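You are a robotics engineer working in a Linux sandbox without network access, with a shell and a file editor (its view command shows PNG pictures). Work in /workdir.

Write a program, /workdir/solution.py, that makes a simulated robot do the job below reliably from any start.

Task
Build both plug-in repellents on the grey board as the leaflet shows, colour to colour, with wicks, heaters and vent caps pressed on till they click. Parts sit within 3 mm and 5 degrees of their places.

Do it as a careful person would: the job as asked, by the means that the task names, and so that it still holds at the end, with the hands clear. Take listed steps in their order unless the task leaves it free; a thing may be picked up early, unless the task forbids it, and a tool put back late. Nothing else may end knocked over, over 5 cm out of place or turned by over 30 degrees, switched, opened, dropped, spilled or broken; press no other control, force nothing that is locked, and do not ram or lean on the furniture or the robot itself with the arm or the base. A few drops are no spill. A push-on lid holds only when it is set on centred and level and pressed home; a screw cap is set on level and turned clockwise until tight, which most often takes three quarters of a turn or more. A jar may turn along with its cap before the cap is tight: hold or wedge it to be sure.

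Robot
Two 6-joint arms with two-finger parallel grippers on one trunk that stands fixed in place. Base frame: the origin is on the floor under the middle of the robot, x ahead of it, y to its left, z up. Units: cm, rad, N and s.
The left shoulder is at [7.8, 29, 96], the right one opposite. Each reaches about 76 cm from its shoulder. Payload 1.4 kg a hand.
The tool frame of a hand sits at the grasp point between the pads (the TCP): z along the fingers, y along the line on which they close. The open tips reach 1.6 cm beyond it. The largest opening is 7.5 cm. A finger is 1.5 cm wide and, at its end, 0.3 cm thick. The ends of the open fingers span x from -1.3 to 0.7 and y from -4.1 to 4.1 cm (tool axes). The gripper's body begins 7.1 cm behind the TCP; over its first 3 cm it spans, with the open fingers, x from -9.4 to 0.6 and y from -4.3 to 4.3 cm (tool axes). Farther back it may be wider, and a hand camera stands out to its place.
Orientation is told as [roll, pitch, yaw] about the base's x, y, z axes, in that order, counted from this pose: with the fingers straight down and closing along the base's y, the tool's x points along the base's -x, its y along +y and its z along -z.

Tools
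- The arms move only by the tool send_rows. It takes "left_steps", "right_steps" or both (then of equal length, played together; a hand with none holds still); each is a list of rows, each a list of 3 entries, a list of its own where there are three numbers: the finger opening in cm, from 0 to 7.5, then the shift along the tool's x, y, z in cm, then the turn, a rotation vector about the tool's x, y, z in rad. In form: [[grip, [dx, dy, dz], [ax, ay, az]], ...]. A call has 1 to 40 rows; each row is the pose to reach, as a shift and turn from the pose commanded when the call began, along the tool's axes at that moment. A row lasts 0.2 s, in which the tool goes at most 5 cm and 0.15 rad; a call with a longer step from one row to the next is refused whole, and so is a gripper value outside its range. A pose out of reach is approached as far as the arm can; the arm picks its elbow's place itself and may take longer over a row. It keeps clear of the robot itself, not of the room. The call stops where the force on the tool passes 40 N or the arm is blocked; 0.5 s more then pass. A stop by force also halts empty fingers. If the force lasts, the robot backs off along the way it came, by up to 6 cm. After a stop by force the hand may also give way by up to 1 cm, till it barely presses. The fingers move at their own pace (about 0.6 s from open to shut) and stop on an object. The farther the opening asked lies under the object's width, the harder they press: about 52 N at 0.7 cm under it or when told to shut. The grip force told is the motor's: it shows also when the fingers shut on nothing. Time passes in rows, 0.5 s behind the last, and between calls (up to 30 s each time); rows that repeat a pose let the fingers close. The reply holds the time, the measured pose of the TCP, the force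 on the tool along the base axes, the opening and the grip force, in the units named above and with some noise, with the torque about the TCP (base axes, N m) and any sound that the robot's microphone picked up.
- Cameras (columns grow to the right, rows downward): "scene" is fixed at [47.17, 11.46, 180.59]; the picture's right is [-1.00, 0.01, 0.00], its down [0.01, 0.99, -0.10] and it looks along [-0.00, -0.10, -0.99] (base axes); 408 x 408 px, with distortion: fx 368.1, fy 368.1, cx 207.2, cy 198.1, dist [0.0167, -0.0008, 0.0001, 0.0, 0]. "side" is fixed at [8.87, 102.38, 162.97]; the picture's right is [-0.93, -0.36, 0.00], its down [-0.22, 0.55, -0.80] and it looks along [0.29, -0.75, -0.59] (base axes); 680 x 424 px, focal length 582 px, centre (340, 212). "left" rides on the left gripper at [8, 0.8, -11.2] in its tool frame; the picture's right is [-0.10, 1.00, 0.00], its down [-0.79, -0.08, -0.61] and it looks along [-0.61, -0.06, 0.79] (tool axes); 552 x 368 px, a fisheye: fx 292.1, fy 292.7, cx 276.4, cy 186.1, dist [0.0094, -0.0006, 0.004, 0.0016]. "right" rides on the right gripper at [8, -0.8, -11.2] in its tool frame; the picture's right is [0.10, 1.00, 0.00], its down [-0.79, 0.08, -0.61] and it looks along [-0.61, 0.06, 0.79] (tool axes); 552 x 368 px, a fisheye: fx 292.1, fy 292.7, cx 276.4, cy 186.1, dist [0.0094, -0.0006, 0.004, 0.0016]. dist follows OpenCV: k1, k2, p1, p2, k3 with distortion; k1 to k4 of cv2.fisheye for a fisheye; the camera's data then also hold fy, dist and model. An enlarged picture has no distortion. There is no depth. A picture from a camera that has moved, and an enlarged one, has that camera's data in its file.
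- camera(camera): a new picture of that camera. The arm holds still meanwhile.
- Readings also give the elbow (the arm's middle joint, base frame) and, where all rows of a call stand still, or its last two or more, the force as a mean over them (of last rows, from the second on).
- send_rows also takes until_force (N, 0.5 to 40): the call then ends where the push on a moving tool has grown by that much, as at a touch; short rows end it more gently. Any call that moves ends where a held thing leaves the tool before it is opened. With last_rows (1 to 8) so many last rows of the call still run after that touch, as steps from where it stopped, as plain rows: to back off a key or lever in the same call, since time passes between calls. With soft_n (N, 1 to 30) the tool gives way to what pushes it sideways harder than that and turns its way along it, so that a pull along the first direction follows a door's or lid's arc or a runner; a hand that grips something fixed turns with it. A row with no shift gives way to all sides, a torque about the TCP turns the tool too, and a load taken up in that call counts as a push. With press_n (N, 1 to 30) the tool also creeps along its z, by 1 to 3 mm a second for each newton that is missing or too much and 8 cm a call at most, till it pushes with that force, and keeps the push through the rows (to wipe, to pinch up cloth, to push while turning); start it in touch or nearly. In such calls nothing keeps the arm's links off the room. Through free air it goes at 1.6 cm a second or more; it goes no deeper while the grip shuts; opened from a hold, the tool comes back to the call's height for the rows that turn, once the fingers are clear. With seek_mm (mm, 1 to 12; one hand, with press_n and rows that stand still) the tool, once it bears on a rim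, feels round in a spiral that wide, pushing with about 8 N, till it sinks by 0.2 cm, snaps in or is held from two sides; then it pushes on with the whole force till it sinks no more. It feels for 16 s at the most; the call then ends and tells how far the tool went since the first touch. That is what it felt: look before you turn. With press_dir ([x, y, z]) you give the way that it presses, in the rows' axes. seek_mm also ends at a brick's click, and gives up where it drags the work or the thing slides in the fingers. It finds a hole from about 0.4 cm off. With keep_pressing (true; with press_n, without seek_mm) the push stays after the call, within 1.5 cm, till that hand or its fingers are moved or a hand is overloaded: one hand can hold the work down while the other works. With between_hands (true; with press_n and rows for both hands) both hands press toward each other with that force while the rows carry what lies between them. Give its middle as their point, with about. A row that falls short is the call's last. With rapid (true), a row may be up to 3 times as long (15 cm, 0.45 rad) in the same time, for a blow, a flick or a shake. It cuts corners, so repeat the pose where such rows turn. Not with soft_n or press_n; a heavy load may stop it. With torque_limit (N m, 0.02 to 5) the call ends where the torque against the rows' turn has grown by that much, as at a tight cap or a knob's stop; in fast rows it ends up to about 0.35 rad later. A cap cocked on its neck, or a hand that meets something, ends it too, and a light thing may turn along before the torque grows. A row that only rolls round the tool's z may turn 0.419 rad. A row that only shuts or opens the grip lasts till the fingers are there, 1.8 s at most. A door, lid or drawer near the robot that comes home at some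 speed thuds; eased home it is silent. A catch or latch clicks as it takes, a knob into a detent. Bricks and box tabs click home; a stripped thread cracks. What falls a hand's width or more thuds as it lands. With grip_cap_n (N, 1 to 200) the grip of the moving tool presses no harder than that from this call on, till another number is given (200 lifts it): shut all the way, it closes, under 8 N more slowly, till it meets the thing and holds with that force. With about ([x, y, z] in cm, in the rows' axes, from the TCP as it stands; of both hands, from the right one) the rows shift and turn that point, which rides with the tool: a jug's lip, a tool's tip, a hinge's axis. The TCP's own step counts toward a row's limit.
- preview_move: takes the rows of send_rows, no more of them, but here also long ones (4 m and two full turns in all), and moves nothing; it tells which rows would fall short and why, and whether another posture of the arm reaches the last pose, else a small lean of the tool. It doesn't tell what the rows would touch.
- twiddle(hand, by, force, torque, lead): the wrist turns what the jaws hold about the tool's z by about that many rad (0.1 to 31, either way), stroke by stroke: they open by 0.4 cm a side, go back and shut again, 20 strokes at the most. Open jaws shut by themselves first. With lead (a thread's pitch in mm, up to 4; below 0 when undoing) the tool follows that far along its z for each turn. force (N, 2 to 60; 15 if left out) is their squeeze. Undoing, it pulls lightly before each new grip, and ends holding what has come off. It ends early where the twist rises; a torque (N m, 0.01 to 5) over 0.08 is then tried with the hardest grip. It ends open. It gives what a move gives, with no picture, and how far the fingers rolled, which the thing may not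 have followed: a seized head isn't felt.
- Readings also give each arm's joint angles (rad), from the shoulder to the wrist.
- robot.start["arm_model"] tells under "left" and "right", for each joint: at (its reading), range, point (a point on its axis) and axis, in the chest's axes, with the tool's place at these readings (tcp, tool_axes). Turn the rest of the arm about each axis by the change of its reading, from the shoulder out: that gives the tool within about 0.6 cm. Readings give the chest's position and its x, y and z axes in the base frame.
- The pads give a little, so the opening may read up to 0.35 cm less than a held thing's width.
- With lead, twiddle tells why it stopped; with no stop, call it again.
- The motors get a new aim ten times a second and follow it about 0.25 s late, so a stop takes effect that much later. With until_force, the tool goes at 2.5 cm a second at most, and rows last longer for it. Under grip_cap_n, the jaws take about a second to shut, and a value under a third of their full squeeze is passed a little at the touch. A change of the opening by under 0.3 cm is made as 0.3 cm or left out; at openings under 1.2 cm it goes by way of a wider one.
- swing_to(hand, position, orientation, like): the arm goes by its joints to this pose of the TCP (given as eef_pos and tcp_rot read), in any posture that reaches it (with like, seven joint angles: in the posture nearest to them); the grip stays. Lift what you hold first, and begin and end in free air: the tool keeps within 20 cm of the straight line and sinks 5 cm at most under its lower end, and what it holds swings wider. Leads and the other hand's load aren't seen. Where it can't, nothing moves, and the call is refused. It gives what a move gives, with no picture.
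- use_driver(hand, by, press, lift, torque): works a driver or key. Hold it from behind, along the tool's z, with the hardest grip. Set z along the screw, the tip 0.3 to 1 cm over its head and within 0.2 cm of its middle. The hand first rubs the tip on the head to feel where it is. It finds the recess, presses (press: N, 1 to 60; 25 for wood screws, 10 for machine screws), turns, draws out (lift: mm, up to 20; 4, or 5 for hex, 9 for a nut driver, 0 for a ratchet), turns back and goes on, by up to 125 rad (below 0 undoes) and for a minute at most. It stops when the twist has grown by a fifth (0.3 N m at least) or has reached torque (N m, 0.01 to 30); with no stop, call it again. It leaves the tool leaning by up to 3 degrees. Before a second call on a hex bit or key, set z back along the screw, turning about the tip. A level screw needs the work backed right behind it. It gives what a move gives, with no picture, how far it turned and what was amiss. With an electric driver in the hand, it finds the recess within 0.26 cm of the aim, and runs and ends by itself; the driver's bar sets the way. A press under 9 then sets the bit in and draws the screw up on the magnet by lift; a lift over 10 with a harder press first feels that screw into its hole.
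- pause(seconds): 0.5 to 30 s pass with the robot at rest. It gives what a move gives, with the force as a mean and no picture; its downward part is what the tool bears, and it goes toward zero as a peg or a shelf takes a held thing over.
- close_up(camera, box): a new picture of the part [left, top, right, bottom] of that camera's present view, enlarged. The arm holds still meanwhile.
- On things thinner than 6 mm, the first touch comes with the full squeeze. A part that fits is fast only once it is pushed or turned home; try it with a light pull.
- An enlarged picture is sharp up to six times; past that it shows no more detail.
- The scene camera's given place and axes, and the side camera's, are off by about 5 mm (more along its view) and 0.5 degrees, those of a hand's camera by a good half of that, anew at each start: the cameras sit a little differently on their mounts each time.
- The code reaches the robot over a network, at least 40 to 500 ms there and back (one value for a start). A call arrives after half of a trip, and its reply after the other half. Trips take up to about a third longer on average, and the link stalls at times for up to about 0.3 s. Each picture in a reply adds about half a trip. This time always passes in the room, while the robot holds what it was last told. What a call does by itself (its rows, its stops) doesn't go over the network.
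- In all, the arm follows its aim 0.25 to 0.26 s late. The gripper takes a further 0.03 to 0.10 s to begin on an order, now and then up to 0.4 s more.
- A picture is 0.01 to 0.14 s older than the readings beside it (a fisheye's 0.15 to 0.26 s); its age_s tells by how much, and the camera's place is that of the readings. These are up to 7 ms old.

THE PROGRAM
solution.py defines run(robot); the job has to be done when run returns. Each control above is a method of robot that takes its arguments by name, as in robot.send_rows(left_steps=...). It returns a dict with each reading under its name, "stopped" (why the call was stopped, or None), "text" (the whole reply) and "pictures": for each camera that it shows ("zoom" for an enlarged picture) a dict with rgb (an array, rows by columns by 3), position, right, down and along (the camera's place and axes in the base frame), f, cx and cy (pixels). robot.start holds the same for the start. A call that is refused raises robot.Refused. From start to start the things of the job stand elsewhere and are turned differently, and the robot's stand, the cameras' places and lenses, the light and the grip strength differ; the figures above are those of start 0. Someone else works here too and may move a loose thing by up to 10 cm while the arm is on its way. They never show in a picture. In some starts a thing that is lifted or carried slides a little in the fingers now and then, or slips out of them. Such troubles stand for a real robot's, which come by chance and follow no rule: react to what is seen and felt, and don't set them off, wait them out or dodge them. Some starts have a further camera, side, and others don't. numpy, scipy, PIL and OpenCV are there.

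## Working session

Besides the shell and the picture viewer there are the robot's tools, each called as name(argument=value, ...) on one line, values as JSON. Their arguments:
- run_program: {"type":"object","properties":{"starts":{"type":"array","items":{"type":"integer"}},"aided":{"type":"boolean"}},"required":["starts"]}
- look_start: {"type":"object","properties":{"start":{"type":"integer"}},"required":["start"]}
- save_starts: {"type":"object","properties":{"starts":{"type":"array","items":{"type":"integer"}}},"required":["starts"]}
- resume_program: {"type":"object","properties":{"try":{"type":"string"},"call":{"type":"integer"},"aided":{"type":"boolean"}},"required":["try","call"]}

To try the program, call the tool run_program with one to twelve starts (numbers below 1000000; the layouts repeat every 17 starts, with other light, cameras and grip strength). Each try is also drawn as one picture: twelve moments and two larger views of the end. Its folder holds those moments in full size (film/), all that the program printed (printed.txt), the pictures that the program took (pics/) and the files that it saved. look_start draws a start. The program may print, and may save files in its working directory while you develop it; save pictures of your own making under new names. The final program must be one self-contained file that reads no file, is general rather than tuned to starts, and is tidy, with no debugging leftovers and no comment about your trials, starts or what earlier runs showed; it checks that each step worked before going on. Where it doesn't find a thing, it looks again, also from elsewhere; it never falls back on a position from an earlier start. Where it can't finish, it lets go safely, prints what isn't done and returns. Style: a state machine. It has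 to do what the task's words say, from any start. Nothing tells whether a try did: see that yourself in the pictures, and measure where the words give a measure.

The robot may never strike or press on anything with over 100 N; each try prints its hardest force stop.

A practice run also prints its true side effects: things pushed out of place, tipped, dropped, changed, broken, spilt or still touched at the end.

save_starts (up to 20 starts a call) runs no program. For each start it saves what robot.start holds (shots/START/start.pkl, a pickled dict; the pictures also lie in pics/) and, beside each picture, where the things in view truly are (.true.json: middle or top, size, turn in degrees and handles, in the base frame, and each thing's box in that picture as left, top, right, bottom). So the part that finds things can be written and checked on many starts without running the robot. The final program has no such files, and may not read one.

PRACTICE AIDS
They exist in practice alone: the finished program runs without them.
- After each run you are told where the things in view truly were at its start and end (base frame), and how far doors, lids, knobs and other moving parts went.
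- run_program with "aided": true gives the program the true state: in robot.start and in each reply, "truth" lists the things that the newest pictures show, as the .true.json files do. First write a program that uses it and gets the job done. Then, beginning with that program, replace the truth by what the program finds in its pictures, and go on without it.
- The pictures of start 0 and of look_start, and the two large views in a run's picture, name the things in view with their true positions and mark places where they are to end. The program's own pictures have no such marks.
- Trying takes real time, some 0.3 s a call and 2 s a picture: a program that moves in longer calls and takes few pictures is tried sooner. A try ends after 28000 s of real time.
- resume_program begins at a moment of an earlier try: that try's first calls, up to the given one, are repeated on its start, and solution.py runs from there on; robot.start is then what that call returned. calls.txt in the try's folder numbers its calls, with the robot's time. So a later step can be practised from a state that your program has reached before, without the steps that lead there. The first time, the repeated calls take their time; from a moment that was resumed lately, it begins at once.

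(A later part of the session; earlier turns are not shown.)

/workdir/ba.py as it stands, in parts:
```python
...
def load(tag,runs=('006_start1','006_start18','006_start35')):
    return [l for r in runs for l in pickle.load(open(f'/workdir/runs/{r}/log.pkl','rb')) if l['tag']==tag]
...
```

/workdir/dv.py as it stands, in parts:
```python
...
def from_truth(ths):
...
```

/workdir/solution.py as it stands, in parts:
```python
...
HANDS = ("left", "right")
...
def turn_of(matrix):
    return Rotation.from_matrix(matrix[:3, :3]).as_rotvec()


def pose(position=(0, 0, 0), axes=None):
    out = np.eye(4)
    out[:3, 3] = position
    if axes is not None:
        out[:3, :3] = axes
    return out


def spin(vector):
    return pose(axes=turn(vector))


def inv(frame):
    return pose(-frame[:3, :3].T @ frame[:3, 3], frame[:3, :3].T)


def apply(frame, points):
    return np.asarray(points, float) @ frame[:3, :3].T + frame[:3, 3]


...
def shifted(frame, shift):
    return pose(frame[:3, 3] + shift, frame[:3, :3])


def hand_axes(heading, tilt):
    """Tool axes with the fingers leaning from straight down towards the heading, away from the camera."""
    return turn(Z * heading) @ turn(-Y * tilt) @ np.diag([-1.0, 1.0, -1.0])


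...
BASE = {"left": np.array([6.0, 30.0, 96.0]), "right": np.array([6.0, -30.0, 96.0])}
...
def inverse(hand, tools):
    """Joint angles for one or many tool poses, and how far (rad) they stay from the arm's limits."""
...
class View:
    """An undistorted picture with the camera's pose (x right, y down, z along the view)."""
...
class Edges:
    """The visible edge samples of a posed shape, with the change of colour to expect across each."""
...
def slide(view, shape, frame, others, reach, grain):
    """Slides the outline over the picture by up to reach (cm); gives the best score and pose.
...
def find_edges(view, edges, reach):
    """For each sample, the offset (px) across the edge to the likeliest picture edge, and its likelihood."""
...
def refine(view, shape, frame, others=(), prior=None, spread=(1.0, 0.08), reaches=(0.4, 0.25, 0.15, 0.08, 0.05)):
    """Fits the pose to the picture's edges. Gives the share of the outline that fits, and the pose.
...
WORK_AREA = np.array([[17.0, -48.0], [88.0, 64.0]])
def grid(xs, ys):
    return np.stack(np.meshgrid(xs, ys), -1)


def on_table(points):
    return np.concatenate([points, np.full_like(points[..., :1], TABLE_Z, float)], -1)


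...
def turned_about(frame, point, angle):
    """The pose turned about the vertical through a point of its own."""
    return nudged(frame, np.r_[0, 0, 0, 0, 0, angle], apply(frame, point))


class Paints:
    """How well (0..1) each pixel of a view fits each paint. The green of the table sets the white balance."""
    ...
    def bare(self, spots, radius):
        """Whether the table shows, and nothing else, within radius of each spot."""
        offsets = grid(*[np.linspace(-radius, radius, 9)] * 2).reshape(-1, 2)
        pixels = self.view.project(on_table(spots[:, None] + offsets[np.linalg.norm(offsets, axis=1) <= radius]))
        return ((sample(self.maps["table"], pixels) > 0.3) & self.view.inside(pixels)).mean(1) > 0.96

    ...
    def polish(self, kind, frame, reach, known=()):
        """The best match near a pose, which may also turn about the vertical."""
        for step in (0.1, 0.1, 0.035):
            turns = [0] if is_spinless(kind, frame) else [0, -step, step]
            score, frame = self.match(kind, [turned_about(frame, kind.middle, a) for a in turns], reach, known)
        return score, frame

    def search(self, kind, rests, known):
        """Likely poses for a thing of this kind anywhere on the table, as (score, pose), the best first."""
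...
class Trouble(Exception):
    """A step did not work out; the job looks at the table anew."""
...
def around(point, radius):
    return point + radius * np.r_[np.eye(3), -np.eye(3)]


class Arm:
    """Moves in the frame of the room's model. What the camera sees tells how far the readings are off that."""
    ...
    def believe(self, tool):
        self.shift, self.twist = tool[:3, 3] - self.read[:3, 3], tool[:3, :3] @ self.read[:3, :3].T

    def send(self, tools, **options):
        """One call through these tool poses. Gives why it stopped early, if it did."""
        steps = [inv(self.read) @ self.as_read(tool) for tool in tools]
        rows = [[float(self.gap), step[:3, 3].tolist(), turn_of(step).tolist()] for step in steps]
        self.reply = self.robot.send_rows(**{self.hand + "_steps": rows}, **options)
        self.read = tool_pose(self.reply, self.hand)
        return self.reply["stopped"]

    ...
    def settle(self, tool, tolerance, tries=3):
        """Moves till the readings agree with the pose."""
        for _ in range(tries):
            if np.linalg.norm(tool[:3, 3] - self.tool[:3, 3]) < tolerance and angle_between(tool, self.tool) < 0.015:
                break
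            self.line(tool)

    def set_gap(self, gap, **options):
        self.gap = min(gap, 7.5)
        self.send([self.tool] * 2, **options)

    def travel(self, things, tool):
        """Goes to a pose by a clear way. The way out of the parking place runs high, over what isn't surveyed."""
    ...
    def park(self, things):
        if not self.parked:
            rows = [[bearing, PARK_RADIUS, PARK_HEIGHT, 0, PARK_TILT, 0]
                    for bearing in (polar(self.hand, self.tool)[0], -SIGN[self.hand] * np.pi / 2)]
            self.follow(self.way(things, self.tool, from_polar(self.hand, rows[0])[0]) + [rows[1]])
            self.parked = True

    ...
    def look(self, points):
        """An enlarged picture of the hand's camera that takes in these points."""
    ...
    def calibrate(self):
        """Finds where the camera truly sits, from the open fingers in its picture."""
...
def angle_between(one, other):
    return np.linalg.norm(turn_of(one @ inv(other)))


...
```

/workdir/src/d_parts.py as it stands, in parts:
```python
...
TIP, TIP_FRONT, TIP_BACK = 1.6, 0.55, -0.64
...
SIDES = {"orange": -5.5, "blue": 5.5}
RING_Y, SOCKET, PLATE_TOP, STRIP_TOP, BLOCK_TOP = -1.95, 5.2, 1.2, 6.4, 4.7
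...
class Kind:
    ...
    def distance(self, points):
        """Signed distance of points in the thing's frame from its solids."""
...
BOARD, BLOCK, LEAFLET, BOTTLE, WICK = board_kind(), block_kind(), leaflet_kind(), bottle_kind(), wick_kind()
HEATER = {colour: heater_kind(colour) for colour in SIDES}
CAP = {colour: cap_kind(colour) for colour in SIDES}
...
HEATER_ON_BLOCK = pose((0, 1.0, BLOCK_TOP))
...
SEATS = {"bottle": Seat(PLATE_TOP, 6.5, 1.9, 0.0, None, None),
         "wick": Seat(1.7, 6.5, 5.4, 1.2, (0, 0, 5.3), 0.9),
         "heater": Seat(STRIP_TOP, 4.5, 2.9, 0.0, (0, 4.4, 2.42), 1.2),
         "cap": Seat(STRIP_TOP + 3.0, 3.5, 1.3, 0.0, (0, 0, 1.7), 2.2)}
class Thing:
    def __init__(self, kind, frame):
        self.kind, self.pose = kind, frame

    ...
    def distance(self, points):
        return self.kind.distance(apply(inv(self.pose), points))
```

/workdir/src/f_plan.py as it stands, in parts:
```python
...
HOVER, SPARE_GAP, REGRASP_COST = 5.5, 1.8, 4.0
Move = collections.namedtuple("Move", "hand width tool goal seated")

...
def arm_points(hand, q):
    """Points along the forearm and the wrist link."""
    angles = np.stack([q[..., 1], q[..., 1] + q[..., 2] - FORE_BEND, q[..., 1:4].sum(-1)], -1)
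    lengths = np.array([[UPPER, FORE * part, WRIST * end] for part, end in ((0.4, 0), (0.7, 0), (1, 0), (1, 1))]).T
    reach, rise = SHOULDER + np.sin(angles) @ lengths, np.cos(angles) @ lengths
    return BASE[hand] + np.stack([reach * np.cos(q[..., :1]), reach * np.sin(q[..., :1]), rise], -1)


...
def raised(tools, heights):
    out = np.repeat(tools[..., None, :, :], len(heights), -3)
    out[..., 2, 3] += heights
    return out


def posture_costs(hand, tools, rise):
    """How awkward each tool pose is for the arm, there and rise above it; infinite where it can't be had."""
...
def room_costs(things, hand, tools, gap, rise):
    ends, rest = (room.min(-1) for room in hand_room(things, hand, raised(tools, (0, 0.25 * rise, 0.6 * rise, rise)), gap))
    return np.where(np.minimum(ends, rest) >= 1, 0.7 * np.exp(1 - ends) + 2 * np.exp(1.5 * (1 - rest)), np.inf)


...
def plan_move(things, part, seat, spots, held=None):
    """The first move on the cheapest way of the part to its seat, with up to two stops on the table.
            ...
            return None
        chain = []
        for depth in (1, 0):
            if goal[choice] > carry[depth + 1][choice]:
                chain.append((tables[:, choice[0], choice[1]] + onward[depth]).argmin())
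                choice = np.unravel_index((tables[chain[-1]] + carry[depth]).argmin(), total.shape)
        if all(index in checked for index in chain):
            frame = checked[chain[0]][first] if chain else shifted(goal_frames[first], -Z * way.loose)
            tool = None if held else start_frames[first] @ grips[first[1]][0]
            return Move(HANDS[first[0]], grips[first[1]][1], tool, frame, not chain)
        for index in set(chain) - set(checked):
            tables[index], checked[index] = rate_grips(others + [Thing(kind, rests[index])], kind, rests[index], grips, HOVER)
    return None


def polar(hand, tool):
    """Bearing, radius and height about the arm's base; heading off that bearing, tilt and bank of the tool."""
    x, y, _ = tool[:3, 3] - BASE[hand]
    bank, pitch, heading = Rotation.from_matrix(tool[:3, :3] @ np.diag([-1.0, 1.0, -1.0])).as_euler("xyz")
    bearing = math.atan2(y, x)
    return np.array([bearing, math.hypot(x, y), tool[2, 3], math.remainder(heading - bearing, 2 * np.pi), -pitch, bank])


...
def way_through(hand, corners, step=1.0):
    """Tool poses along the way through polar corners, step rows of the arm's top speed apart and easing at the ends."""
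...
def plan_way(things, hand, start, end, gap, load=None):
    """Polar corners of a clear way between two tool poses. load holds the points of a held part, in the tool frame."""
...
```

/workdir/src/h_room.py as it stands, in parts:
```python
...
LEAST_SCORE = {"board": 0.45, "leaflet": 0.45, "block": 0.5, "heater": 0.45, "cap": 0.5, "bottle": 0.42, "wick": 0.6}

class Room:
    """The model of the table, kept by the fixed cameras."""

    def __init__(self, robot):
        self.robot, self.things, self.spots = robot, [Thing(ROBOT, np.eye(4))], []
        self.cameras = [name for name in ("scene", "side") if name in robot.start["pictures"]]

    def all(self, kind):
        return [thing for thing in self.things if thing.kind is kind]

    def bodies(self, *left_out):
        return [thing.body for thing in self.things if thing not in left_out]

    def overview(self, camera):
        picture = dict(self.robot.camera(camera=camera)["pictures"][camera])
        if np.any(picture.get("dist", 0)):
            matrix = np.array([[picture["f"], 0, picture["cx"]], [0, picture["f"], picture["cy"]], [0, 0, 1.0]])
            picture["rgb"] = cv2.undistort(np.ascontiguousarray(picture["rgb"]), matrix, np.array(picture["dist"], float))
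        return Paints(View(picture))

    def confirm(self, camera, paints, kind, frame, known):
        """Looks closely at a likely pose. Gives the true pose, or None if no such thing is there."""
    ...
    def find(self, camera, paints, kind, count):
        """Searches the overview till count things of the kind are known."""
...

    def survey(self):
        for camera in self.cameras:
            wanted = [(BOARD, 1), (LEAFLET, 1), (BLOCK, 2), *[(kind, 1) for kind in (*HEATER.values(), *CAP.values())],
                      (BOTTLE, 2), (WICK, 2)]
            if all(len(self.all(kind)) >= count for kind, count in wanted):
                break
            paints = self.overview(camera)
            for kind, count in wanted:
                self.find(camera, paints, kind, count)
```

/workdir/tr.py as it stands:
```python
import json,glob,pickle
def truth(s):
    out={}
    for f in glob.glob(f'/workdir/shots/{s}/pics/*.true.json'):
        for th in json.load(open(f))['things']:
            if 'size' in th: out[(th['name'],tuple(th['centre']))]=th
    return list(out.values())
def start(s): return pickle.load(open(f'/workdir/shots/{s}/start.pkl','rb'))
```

```bash
cd /workdir
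python3 - <<'E'
p='/workdir/src/f_plan.py'; s=open(p).read()
s=s.replace('"hand width tool goal seated"','"cost hand width grip start goal seated"')
s=s.replace('''            tool = None if held else start_frames[first] @ grips[first[1]][0]
            return Move(HANDS[first[0]], grips[first[1]][1], tool, frame, not chain)''','''            tool, width, _ = grips[first[1]]
            return Move(total[first], HANDS[first[0]], width, tool, None if held else start_frames[first], frame, not chain)''')
s+='''

def tip_pose(point, axes):
    """The tool pose that has the lowest edge of the finger ends at the point."""
    return pose(point, axes) @ pose((-(TIP_FRONT if axes[2, 0] < 0 else TIP_BACK), 0, -TIP))


def plan_press(things, part):
    """The hand and tool pose that push most nearly straight down on a part with the finger ends."""
    way = SEATS[part.kind.name]
    point, best = apply(part.pose, way.press_point), (np.inf, None, None)
    tools = np.array([tip_pose(point, hand_axes(heading, tilt)) for heading in np.radians(np.arange(0, 360, 10))
                      for tilt in np.radians(np.arange(3, 52, 3))])
    for hand in HANDS:
        cost = posture_costs(hand, tools, 3.0)
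        chosen = np.flatnonzero(np.isfinite(cost))
        if len(chosen):
            joint = arm_points(hand, inverse(hand, tools[chosen])[0])[:, 2] - point
            cost = cost[chosen] + 12 * np.hypot(joint[:, 0], joint[:, 1]) / joint[:, 2]
            cost += room_costs(things, hand, raised(tools[chosen], [0.45])[:, 0], way.press_gap, 3.0)
            best = min(best, (cost.min(), hand, tools[chosen[cost.argmin()]]), key=lambda row: row[0])
    return best[1:]
'''
open(p,'w').write(s)
p='/workdir/src/h_room.py'; s=open(p).read()
a=s.index('    def survey(self):')
s=s[:a]+'''    def check(self, camera, paints, thing):
        """Follows a known thing that may have shifted a little, and forgets it if it is gone."""
        others = [other for other in self.things if other is not thing and not rests_on(other, thing)]
        score, frame = paints.polish(thing.kind, thing.pose, 2.5, others)
        if score < 0.8 * LEAST_SCORE[thing.kind.name]:
            frame = None
        elif np.linalg.norm(apply(frame, thing.kind.middle) - thing.middle) > 0.7 or thing.moved:
            frame = self.confirm(camera, paints, thing.kind, frame, others)
        else:
            frame = thing.pose
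        if frame is None:
            self.things.remove(thing)
        thing.pose, thing.moved = frame, False

    def survey(self, fixed):
        """Brings the model up to date. The fixed things, which are held or built in, are taken as they are."""
        for camera in self.cameras:
            paints = self.overview(camera)
            if camera == self.cameras[0]:
                for thing in [thing for thing in self.things if thing.kind.name in SEATS and thing not in fixed]:
                    self.check(camera, paints, thing)
                spots = grid(*[np.arange(low, high, 2.5) for low, high in WORK_AREA.T]).reshape(-1, 2)
                self.spots = spots[paints.bare(spots, 5.5)]
            for kind, count in STOCK:
                self.find(camera, paints, kind, count)
            if not self.missing():
                break

    def missing(self):
        return [kind for kind, count in STOCK if len(self.all(kind)) < count]

    def free_spots(self, part):
        """Some places, well apart, to set the part down on: roomy, in easy reach and not far from it."""
        if not len(self.spots):
            return []
        points = on_table(self.spots)
        room = np.min([thing.distance(points + Z * height) for thing in self.things if thing is not part
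                       for height in (0.5, 6.0)], axis=0)
        reach = np.min([np.linalg.norm(self.spots - base[:2], axis=1) for base in BASE.values()], axis=0)
        worth = np.minimum(room, 13) - 0.25 * np.abs(reach - 42) - 0.08 * np.linalg.norm(points - part.middle, axis=1)
        spots = []
        for index in np.argsort(-worth):
            if room[index] > part.kind.radius + 1.5 and all(np.linalg.norm(self.spots[index] - spot) > 6 for spot in spots):
                spots.append(self.spots[index])
        return spots[:10]


def rests_on(upper, lower):
    return upper.middle[2] > lower.middle[2] + 1 and np.linalg.norm((upper.middle - lower.middle)[:2]) < 3
'''
s=s.replace('''

class Room:''','''STOCK = [(BOARD, 1), (LEAFLET, 1), (BLOCK, 2), *[(kind, 1) for kind in (*HEATER.values(), *CAP.values())],
         (BOTTLE, 2), (WICK, 2)]


class Room:''')
open(p,'w').write(s)
p='/workdir/src/d_parts.py'; s=open(p).read()
s=s.replace('self.kind, self.pose = kind, frame','self.kind, self.pose, self.moved = kind, frame, False')
open(p,'w').write(s)
E
cat > src/i_job.py <<'E'


# ---------------------------------------------------------------- the job

STEPS = {"bottle": {colour: BOTTLE for colour in SIDES}, "wick": {colour: WICK for colour in SIDES},
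         "heater": HEATER, "cap": CAP}
CARRY_GRIP, FIRM_GRIP = 30, 200


def fit(view, kind, frame, others, reach):
    """Finds a thing within reach (cm) of its expected pose in a close view. Gives the share that fits, and the pose."""
    middle, best = apply(frame, kind.middle), (0.0, frame)
    ray, grain = middle - view.camera[:3, 3], 0.15 + 0.03 * kind.radius
    for farther, yaw in ((0, 0), (0.07, 0), (-0.07, 0), (0, 0.09), (0, -0.09)):
        start = turned_about(shifted(frame, farther * ray), kind.middle, yaw)
        start = slide(view, kind.shape, start, others, reach, grain)[1]
        result = refine(view, kind.shape, start, others, None, (1.0, 0.06), grain * np.array([2, 1.4, 1, 0.6, 0.3, 0.15]))
        best = max(best, result, key=lambda row: row[0])
        if best[0] > 0.62:
            break
    return best


def aligned(kind, frame, goal):
    """The goal pose; for a turned part, spun about its axis to lie nearest to frame."""
    if not kind.turned:
        return goal
    relative = inv(goal) @ frame
    return goal @ spin(Z * math.atan2(relative[1, 0] - relative[0, 1], relative[0, 0] + relative[1, 1]))


class Job:
    """The state machine. Each state is a method that gives the next state."""

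    def __init__(self, robot):
        self.room, self.arms = Room(robot), {hand: Arm(robot, hand) for hand in HANDS}
        self.built, self.arm, self.part, self.place, self.move = {}, None, None, None, None
        self.clicked = False

    def run(self):
        state, troubles = self.survey, 0
        while state and troubles < 3:
            try:
                note("state", state.__name__)  # DEV
                state = state()
            except Trouble as trouble:
                print("Looking again:", trouble)
                state, troubles = self.recover, troubles + 1

    @property
    def board(self):
        return self.room.all(BOARD)[0]

    def seat(self, name, colour):
        return self.board.pose @ pose((SIDES[colour], RING_Y, SEATS[name].height))

    def take_arm(self, hand):
        for arm in self.arms.values():
            if arm.hand != hand:
                arm.park(self.room.things)
        self.arm = self.arms[hand]

    # ------------------------------------------------------------ seeing with the hand's camera

    def others(self, *left_out):
        arm = self.arm
        if arm.part:
            arm.part.pose = arm.tool @ arm.hold
        return [arm.fingers] + [thing.body for thing in self.room.things
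                                if thing not in left_out and np.linalg.norm(thing.middle - arm.tool[:3, 3]) < 32]

    def sight(self, thing, reach, also=()):
        """Corrects the arm's place by a thing that it sees. Gives the view, which also takes in the points also."""
        arm = self.arm
        view = arm.look(np.vstack([apply(thing.pose, thing.kind.cloud), around(thing.middle, thing.kind.radius * 0.6 + reach), *also]))
        share, seen = fit(view, thing.kind, thing.pose, self.others(thing), reach)
        keep(view, [(thing.kind.shape, seen)], self.others(thing), thing.kind.name)  # DEV
        note("sight", thing.kind.name, round(share, 2), apply(seen, thing.kind.middle) - thing.middle, np.degrees(turn_of(seen @ inv(thing.pose))))  # DEV
        if share < 0.4:
            raise Trouble(f"the {thing.kind.name} is not where it was")
        if thing is not self.board:
            thing.pose = turned_about(thing.pose, thing.kind.middle, turn_of(seen @ inv(thing.pose))[2])
        arm.believe(thing.pose @ inv(seen) @ arm.tool)
        view.camera = arm.tool @ arm.mount
        return view

    def sight_held(self, view):
        arm = self.arm
        others = self.others(arm.part)
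        share, seen = fit(view, arm.part.kind, arm.part.pose, others, 1.0)
        keep(view, [(arm.part.kind.shape, seen)], others, "held")  # DEV
        note("held", round(share, 2), apply(inv(arm.tool) @ seen, arm.part.kind.middle) - apply(arm.hold, arm.part.kind.middle), np.degrees(turn_of(inv(arm.tool) @ seen @ inv(arm.hold))), "y", (inv(arm.tool) @ seen)[1, 2:])  # DEV
        if share > 0.35:
            arm.hold = inv(arm.tool) @ seen

    def held_points(self):
        return apply(self.arm.tool @ self.arm.hold, self.arm.part.kind.cloud)

    # ------------------------------------------------------------ states

    def survey(self):
        for arm in self.arms.values():
            arm.park(self.room.things)
        self.room.survey([*self.built.values(), *[arm.part for arm in self.arms.values()]])
        if self.room.missing():
            raise Trouble("not in sight: " + ", ".join(kind.name for kind in self.room.missing()))
        return self.choose

    def choose(self):
        """Takes the next step of the leaflet, with the part and seat that suit each other best."""
        for name, kinds in STEPS.items():
            colours = [colour for colour in SIDES if (name, colour) not in self.built]
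            if colours:
                break
        else:
            return self.finish
        options = []
        for colour in colours:
            for part in self.room.all(kinds[colour]):
                if part not in self.built.values():
                    move = plan_move(self.room.things, part, self.seat(name, colour), self.room.free_spots(part))
                    options.append((move.cost if move else 1e3, move, part, colour))

        def total(option):
            rest = [cost for cost, _, part, colour in options if part is not option[2] and colour != option[3]]
            busy = self.arm and option[1] and option[1].hand == self.arm.hand
            return 1.01 * option[0] + min(rest, default=0) - (0.5 if busy else 0)

        _, self.move, self.part, colour = min(options, key=total)
        self.place = name, colour
        note("choose", self.place, self.part.middle, [round(row[0], 1) for row in options])  # DEV
        if self.move is None:
            raise Trouble(f"the {name} can't be gripped")
        return self.fetch

    def fetch(self):
        part, move = self.part, self.move
        self.take_arm(move.hand)
        arm, grip_in_part = self.arm, inv(part.pose) @ move.start @ move.grip
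        arm.gap = min(move.width + SPARE_GAP, 7.5)
        arm.travel(self.room.things, shifted(part.pose @ grip_in_part, Z * HOVER))
        if not arm.calibrated:
            arm.calibrate()
            note("mount", arm.calibrated, (arm.mount - arm.given_mount)[:3, 3])  # DEV
        for reach in (3.5, 1.0, 1.0):
            self.sight(part, reach)
            above = shifted(part.pose @ grip_in_part, Z * (HOVER if reach > 2 else HOVER - 1.5))
            near = np.linalg.norm((above - arm.tool)[:2, 3]) < 0.7 and angle_between(above, arm.tool) < 0.05
            arm.line(above)
            if near:
                break
        tool = part.pose @ grip_in_part
        arm.line(shifted(tool, Z * 0.8))
        stopped = arm.line(tool, 0.4, until_force=8)
        note("down", stopped, arm.tool[:3, 3] - tool[:3, 3], arm.force)  # DEV
        arm.settle(tool, 0.18, 2)
        arm.set_gap(0.0, grip_cap_n=CARRY_GRIP)
        note("gripped", arm.opening, arm.reply[arm.hand + "_grip_force"], arm.tool[:3, 3] - tool[:3, 3])  # DEV
        part.moved = True
        if not -0.5 < arm.opening - move.width < 0.3:
            arm.set_gap(move.width + SPARE_GAP)
            raise Trouble(f"the fingers missed the {part.kind.name}")
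        arm.part, arm.hold = part, inv(arm.tool) @ part.pose
        arm.line(shifted(arm.tool, Z * HOVER), 1.2)
        return self.carry

    def carry(self):
        arm, move = self.arm, self.move
        height = SEATS[self.place[0]].clear if move.seated else HOVER
        arm.travel(self.room.things, shifted(move.goal, Z * height) @ inv(arm.hold))
        note("carried", arm.opening)  # DEV
        if arm.opening < move.width - 0.6:
            arm.part = None
            raise Trouble(f"the {self.place[0]} slipped out")
        return self.insert if move.seated else self.set_down

    def release(self):
        arm = self.arm
        arm.part.pose, arm.part = arm.tool @ arm.hold, None
        arm.set_gap(self.move.width + SPARE_GAP)

    def set_down(self):
        arm, part = self.arm, self.part
        self.sight_held(arm.look(np.vstack([self.held_points(), around(arm.tool[:3, 3], 3.5)])))
        tool = aligned(part.kind, arm.tool @ arm.hold, self.move.goal) @ inv(arm.hold)
        arm.line(shifted(tool, Z * 2.0))
        stopped = arm.line(shifted(tool, -Z * 2.0), 0.4, until_force=4)
        note("set down", stopped, arm.tool[:3, 3] - tool[:3, 3], arm.force)  # DEV
        arm.believe(shifted(arm.tool, Z * (tool[2, 3] - arm.tool[2, 3])))
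        self.release()
        part.pose = shifted(self.move.goal, [*(part.pose - self.move.goal)[:2, 3], 0])
        arm.line(shifted(arm.tool, Z * HOVER))
        return self.choose

    def insert(self):
        arm, part, way, seat = self.arm, self.part, SEATS[self.place[0]], self.seat(*self.place)
        height = way.clear
        for attempt in range(6):
            self.sight_held(self.sight(self.board, 3.0 if attempt == 0 else 0.8, [self.held_points()]))
            goal = aligned(part.kind, arm.tool @ arm.hold, seat)
            off = inv(goal) @ arm.tool @ arm.hold
            stray = np.linalg.norm((apply(off, part.kind.cloud) - part.kind.cloud)[:, :2], axis=1).max()
            note("align", off[:3, 3], np.degrees(turn_of(off)), round(stray, 2))  # DEV
            if height == way.mouth and stray < 0.15:
                break
            tool = shifted(goal, Z * height) @ inv(arm.hold)
            if height > way.mouth and stray < 1.5:
                arm.settle(tool, 0.3, 1)
                height = way.mouth
                tool = shifted(goal, Z * height) @ inv(arm.hold)
            arm.settle(tool, 0.06, 2)
        home = shifted(arm.tool, -Z * off[2, 3])
        stopped = arm.line(shifted(home, Z * (way.loose or -0.3)), 0.4, until_force=8)
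        note("lowered", stopped, arm.tool[:3, 3] - home[:3, 3], arm.force, arm.reply["text"][-150:] if "click" in arm.reply["text"] else "")  # DEV
        self.sight_held(self.sight(self.board, 0.8, [self.held_points()]))  # DEV
        note("at", (inv(seat) @ arm.tool @ arm.hold)[:3, 3])  # DEV
        self.clicked = False
        if self.place[0] in ("heater", "cap"):
            self.push(home)
        self.release()
        part.pose = aligned(part.kind, part.pose, seat)
        arm.line(shifted(arm.tool, Z * 4.0))
        return self.verify if self.clicked or self.place[0] == "bottle" else self.press

    def push(self, home):
        arm = self.arm
        for force in (10, 18, 25, 30):
            arm.send([arm.tool] * 8, press_n=force, press_dir=(-arm.tool[2, :3]).tolist(), grip_cap_n=FIRM_GRIP, keep_pressing=True)
            self.clicked = "click" in arm.reply["text"]
            note("push", force, arm.tool[:3, 3] - home[:3, 3], np.degrees(turn_of(arm.tool @ inv(home))), arm.force, arm.reply["stopped"], [line for line in arm.reply["text"].split("\n") if not line.startswith(("left_", "right_", "chest", "clock"))])  # DEV
            if self.clicked:
                break

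    def press(self):
        part, way = self.part, SEATS[self.place[0]]
        hand, tool = plan_press(self.room.things, part)
        if hand is None:
            raise Trouble(f"the {part.kind.name} can't be pressed home")
        self.take_arm(hand)
        arm = self.arm
        arm.gap = way.press_gap + (2.0 if part.kind is WICK else 0)
        arm.travel(self.room.things, shifted(tool, Z * 4.5))
        for reach, height in ((3.0, 3.0), (0.8, 1.2)):
            view = self.sight(self.board, reach)
            share, seen = fit(view, part.kind, part.pose, self.others(part), 1.0)
            keep(view, [(part.kind.shape, seen)], self.others(part), "loose")  # DEV
            note("to press", round(share, 2), (inv(part.pose) @ seen)[:3, 3], np.degrees(turn_of(inv(part.pose) @ seen)))  # DEV
            point = apply(seen if share > 0.4 else part.pose, way.press_point)
            tool = tip_pose(point, tool[:3, :3])
            arm.settle(shifted(tool, Z * height), 0.1, 2)
        arm.set_gap(way.press_gap)
        stopped = arm.line(shifted(tool, -Z * 0.5), 0.4, until_force=4)
        note("touch", stopped, arm.tool[:3, 3] - tool[:3, 3], arm.force)  # DEV
        self.push(tool)
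        arm.set_gap(way.press_gap + 1.5)
        arm.line(shifted(arm.tool, Z * 4.5))
        return self.verify

    def verify(self):
        part, seat = self.part, self.seat(*self.place)
        view = self.sight(self.board, 1.0)
        share, seen = fit(view, part.kind, part.pose, self.others(part), 1.0)
        keep(view, [(part.kind.shape, seen)], self.others(part), "verify")  # DEV
        off = inv(aligned(part.kind, seen, seat)) @ seen
        note("verify", round(share, 2), off[:3, 3], np.degrees(turn_of(off)))  # DEV
        self.built[self.place] = part
        return self.choose

    def recover(self):
        for arm in self.arms.values():
            if not arm.parked:
                arm.line(shifted(arm.tool, Z * 3.0))
        return self.survey

    def finish(self):
        for arm in self.arms.values():
            arm.park(self.room.things)
        return None


def run(robot):
    Job(robot).run()
E
cat > h_dev.py <<'E'


import pickle, time, os
np.set_printoptions(precision=2, suppress=True, linewidth=200)
DEV = dict(n=0, calls=0, clock=0.0, fits=[], job=None, states={})
def note(*a):
    line = f"[{DEV['calls']} {DEV['clock']:.0f}s] " + " ".join(str(x) for x in a)
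    open('notes.txt', 'a').write(line + "\n")
def keep(view, bodies, others, tag):
    im = np.ascontiguousarray(view.rgb.clip(0, 255).astype(np.uint8))
    DEV['n'] += 1
    DEV['fits'].append(dict(n=DEV['n'], tag=tag, jpg=cv2.imencode('.png', im)[1], camera=view.camera.copy(), f=view.f, centre=view.centre, frame=bodies[0][1],
        things=[(t.kind.name, t.kind.paints, t.pose.copy()) for t in DEV['job'].room.things[1:]], tool=DEV['job'].arm.tool, gap=DEV['job'].arm.opening, part=DEV['job'].room.things.index(DEV['job'].part)-1 if DEV['job'].part in DEV['job'].room.things else None))
    for s, T in bodies:
        e = Edges(view, s, T, others)
        if not len(e): continue
        o, f = find_edges(view, e, 3)
        for p, oo, ff in zip(e.pixels, o, f):
            cv2.circle(im, tuple((p * 16).astype(int)), 16, (0, 255, 0) if (abs(oo) < 1.5 and ff > 0.3) else (255, 0, 0), -1, cv2.LINE_AA, 4)
    cv2.imwrite(f"fit{DEV['n']:03d}_{tag}.jpg", im[..., ::-1]); note('  pic', DEV['n'])
class Rec:
    def __init__(s, r): s.r = r; s.start = r.start; s.Refused = r.Refused
    def __getattr__(s, n):
        def f(**k):
            o = getattr(s.r, n)(**k)
            if n not in ('camera', 'close_up'): DEV['calls'] += 1
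            DEV['clock'] = o.get('clock', DEV['clock'])
            said = [l for l in o['text'].split('\n') if any(w in l.lower() for w in ('click', 'thud', 'sound', 'heard', 'crack'))]
            if said: note('  SOUND', said, [k for k in o if not k.startswith(('left', 'right', 'chest'))])
            return o
        return f
def run(robot):
    job = DEV['job'] = Job(Rec(robot))
    try: job.run()
    finally: pickle.dump(DEV['fits'], open('fits.pkl', 'wb'))
E
cat > build.sh <<'E'
#!/bin/sh
cd /workdir
if [ "$1" = final ]; then cat src/*.py | grep -v '# DEV$' > solution.py; else cat src/*.py h_dev.py > solution.py; fi
python3 -m py_compile solution.py
E
chmod +x build.sh
cat > lay.py <<'E'
from dv import *
def make():
    out={}
    for s in range(17):
        k=[0,1,36,3,4,5,6,7,8,9,10,45,12,13,14,15,16][s]
        T=from_truth(tr.truth(k)); T=[t for t in T if t.kind is not BLOCK]
        T+=[Thing(BLOCK,t.pose@inv(HEATER_ON_BLOCK)) for t in T if t.kind.name=='heater']
        if not any(t.kind is LEAFLET for t in T):
            P=Paints(View(tr.start(k)['pictures']['scene'])); T.append(Thing(LEAFLET,P.search(LEAFLET,LEAFLET.rests,[t for t in T if t.kind is BOARD])[0][1]))
        spots=grid(*[np.arange(low, high, 2.5) for low, high in WORK_AREA.T]).reshape(-1,2); ok=np.zeros(len(spots),bool)
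        for j in range(s,1100,17):
            if os.path.exists(f'shots/{j}'):
                for c in ('scene','side'):
                    if c in tr.start(j)['pictures']: ok|=Paints(View(tr.start(j)['pictures'][c])).bare(spots,5.5)
        out[s]=([(t.kind.name,t.kind.paints,t.pose) for t in T],spots[ok]); print(s,len(T),ok.sum())
    pickle.dump(out,open('v/layouts.pkl','wb'))
def kind_of(n,p): return dict(board=BOARD,block=BLOCK,leaflet=LEAFLET,bottle=BOTTLE,wick=WICK).get(n) or (HEATER if n=='heater' else CAP)[p[0]]
def layout(s):
    T,spots=pickle.load(open('v/layouts.pkl','rb'))[s]
    class R: start=tr.start(s)
    room=Room(R); room.things+=[Thing(kind_of(n,p),P) for n,p,P in T]; room.spots=spots
    return room
if __name__=='__main__': make()
E
python3 lay.py | tr '\n' ';'
cat > p1.py <<'E'
from lay import *
import dv
def desc(hand,T):
    p=polar(hand,T); q,m=inverse(hand,T); return f"r{p[1]:.0f} h{np.degrees(p[3]):.0f} t{np.degrees(p[4]):.0f} b{np.degrees(p[5]):.0f} m{m:.2f}"
for s in [int(a) for a in sys.argv[1:]]:
    room=layout(s); board=room.all(BOARD)[0]; print('layout',s)
    for name,kinds in STEPS.items():
        done=[]
        for colour in SIDES:
            seat=board.pose@pose((SIDES[colour],RING_Y,SEATS[name].height))
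            parts=[p for p in room.all(kinds[colour]) if p not in done]; part=max(parts,key=lambda p:p.middle[1]*(seat[1,3]-board.pose[1,3])); done.append(part)
            line=f'  {name} {colour[0]}:'
            for k in range(4):
                t0=time.time(); m=plan_move(room.things,part,seat,room.free_spots(part))
                if m is None: line+=f' NONE r{min(np.linalg.norm((part.middle-b)[:2]) for b in BASE.values()):.0f}'; break
                a,b=m.start@m.grip,m.goal@m.grip
                w=plan_way([t for t in room.things if t is not part],m.hand,shifted(a,Z*HOVER),shifted(b,Z*(SEATS[name].clear if m.seated else HOVER)),m.width,apply(inv(m.grip),part.kind.cloud))
                line+=f' [{m.hand[0]} c{m.cost:.1f} w{m.width} {desc(m.hand,a)} -> {desc(m.hand,b)} way {"NONE" if w is None else len(way_through(m.hand,w))} {time.time()-t0:.1f}s]'
                part.pose=m.goal
                if m.seated: break
            part.pose=seat
            if name!='bottle':
                h,T=plan_press(room.things,part); line+=' press '+(f'{h[0]} {desc(h,T)}' if h else 'NONE')
            print(line,flush=True)
E
python3 p1.py 1 0 8
```

```text
0 12 378;1 12 364;2 12 330;3 12 393;4 12 305;5 12 302;6 12 307;7 12 275;8 12 242;9 12 306;10 12 197;11 12 227;12 12 306;13 12 283;14 12 345;15 12 344;16 12 344;layout 1
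  bottle o: [l c0.3 w3.6 r44 h4 t19 b0 m1.12 -> r46 h9 t19 b0 m1.02 way 13 0.2s]
  bottle b: [l c0.3 w3.6 r33 h4 t19 b0 m0.80 -> r49 h22 t19 b0 m0.71 way 7 0.2s]
  wick o: [l c2.1 w2.3 r30 h45 t41 b0 m0.49 -> r46 h-120 t-49 b0 m0.20 way 28 0.1s] press NONE
  wick b: [r c6.1 w2.3 r49 h33 t11 b-0 m0.43 -> r35 h63 t11 b-0 m1.00 way 8 0.3s] [r c1.4 w2.3 r35 h62 t-26 b-0 m0.51 -> r60 h-4 t64 b0 m0.97 way 16 0.1s] press NONE
  heater o: [l c0.7 w3.48 r52 h-4 t22 b-0 m0.63 -> r51 h8 t23 b0 m0.68 way 5 0.1s] press l r51 h0 t15 b0 m0.28
  heater b: [l c1.6 w3.48 r61 h37 t45 b-0 m0.31 -> r53 h20 t45 b0 m1.10 way 6 0.1s] press l r54 h12 t21 b0 m0.28
  cap o: [l c0.4 w4.2 r47 h1 t11 b-0 m0.70 -> r46 h-1 t11 b0 m0.55 way 9 0.2s] press l r47 h1 t12 b0 m0.50
  cap b: [l c0.5 w4.2 r39 h-16 t19 b-0 m1.10 -> r49 h2 t19 b0 m0.60 way 9 0.3s] press l r50 h-46 t15 b-0 m0.30
layout 0
  bottle o: [r c1.0 w3.6 r59 h0 t34 b0 m0.39 -> r59 h-17 t34 b0 m0.36 way 9 0.1s]
  bottle b: [l c0.3 w3.6 r38 h-2 t19 b-0 m1.08 -> r51 h26 t19 b0 m0.57 way 12 0.2s]
  wick o: [l c1.9 w2.3 r34 h-128 t-34 b-0 m0.15 -> r57 h15 t56 b-0 m1.12 way 28 0.2s] press NONE
  wick b: [l c5.2 w2.3 r30 h-4 t49 b0 m0.18 -> r51 h-124 t-41 b0 m0.08 way 25 0.4s] press NONE
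  heater o: [l c5.9 w5.0 r48 h1 t15 b0 m0.71 -> r42 h84 t28 b3 m0.46 way 19 0.2s] [l c1.2 w3.48 r41 h-89 t17 b0 m0.49 -> r55 h48 t30 b0 m0.33 way 19 0.1s] press l r55 h13 t24 b-0 m0.29
  heater b: [r c5.8 w5.0 r45 h-14 t7 b-0 m0.64 -> r43 h-87 t21 b-3 m0.49 way 16 0.2s] [r c1.3 w3.48 r42 h87 t24 b-0 m0.46 -> r59 h-29 t37 b0 m0.36 way 18 0.1s] press l r48 h4 t12 b0 m0.49
  cap o: [l c0.9 w4.2 r31 h21 t34 b0 m0.47 -> r57 h5 t34 b0 m0.43 way 13 0.2s] press l r58 h-0 t30 b0 m0.22
  cap b: [l c0.5 w4.2 r41 h-11 t19 b0 m1.20 -> r51 h-4 t19 b0 m0.46 way 8 0.3s] press l r51 h-39 t18 b0 m0.28
layout 8
  bottle o: [r c6.1 w3.6 r41 h-51 t4 b0 m0.77 -> r27 h18 t4 b0 m0.85 way 15 0.5s] [l c1.9 w3.6 r51 h-7 t26 b0 m0.90 -> r53 h60 t26 b0 m0.35 way 18 0.3s]
  bottle b: [l c0.7 w3.6 r56 h1 t26 b0 m0.39 -> r43 h65 t26 b0 m0.88 way 9 0.2s]
  wick o: NONE r61 press NONE
  wick b: [l c1.1 w2.3 r51 h6 t41 b0 m1.23 -> r43 h104 t-49 b-0 m0.54 way 18 0.1s] press NONE
  heater o: NONE r69 press l r52 h-37 t18 b0 m0.28
  heater b: [l c2.0 w5.0 r51 h14 t15 b-0 m0.37 -> r43 h-103 t15 b0 m0.25 way 16 0.1s] press l r41 h-1 t12 b0 m0.77
  cap o: NONE r71 press l r53 h-2 t21 b0 m0.29
  cap b: [l c0.3 w4.2 r34 h-8 t4 b0 m0.99 -> r43 h5 t4 b0 m0.46 way 9 0.4s] press l r43 h3 t12 b0 m0.65
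```

```bash
cd /workdir && ls && ls src && wc -l src/*.py && cat build.sh
```

```text
ba.py
build.sh
c1.py
c2.py
c3.py
dv.py
h_dev.py
h_survey.py
lay.py
mont.py
p1.py
pics
pm.py
runs
shots
solution.py
src
start0
t1.py
t2.py
t3.py
t4.py
t5.py
t6.py
tr.py
v
x1.py
x2.py
x3.py
a_base.py
b_shape.py
c_view.py
d_parts.py
e_find.py
f_plan.py
g_arm.py
h_room.py
i_job.py
  107 src/a_base.py
  101 src/b_shape.py
  186 src/c_view.py
  191 src/d_parts.py
  135 src/e_find.py
  200 src/f_plan.py
  137 src/g_arm.py
  111 src/h_room.py
  282 src/i_job.py
 1450 total
#!/bin/sh
cd /workdir
if [ "$1" = final ]; then cat src/*.py | grep -v '# DEV$' > solution.py; else cat src/*.py h_dev.py > solution.py; fi
python3 -m py_compile solution.py
```

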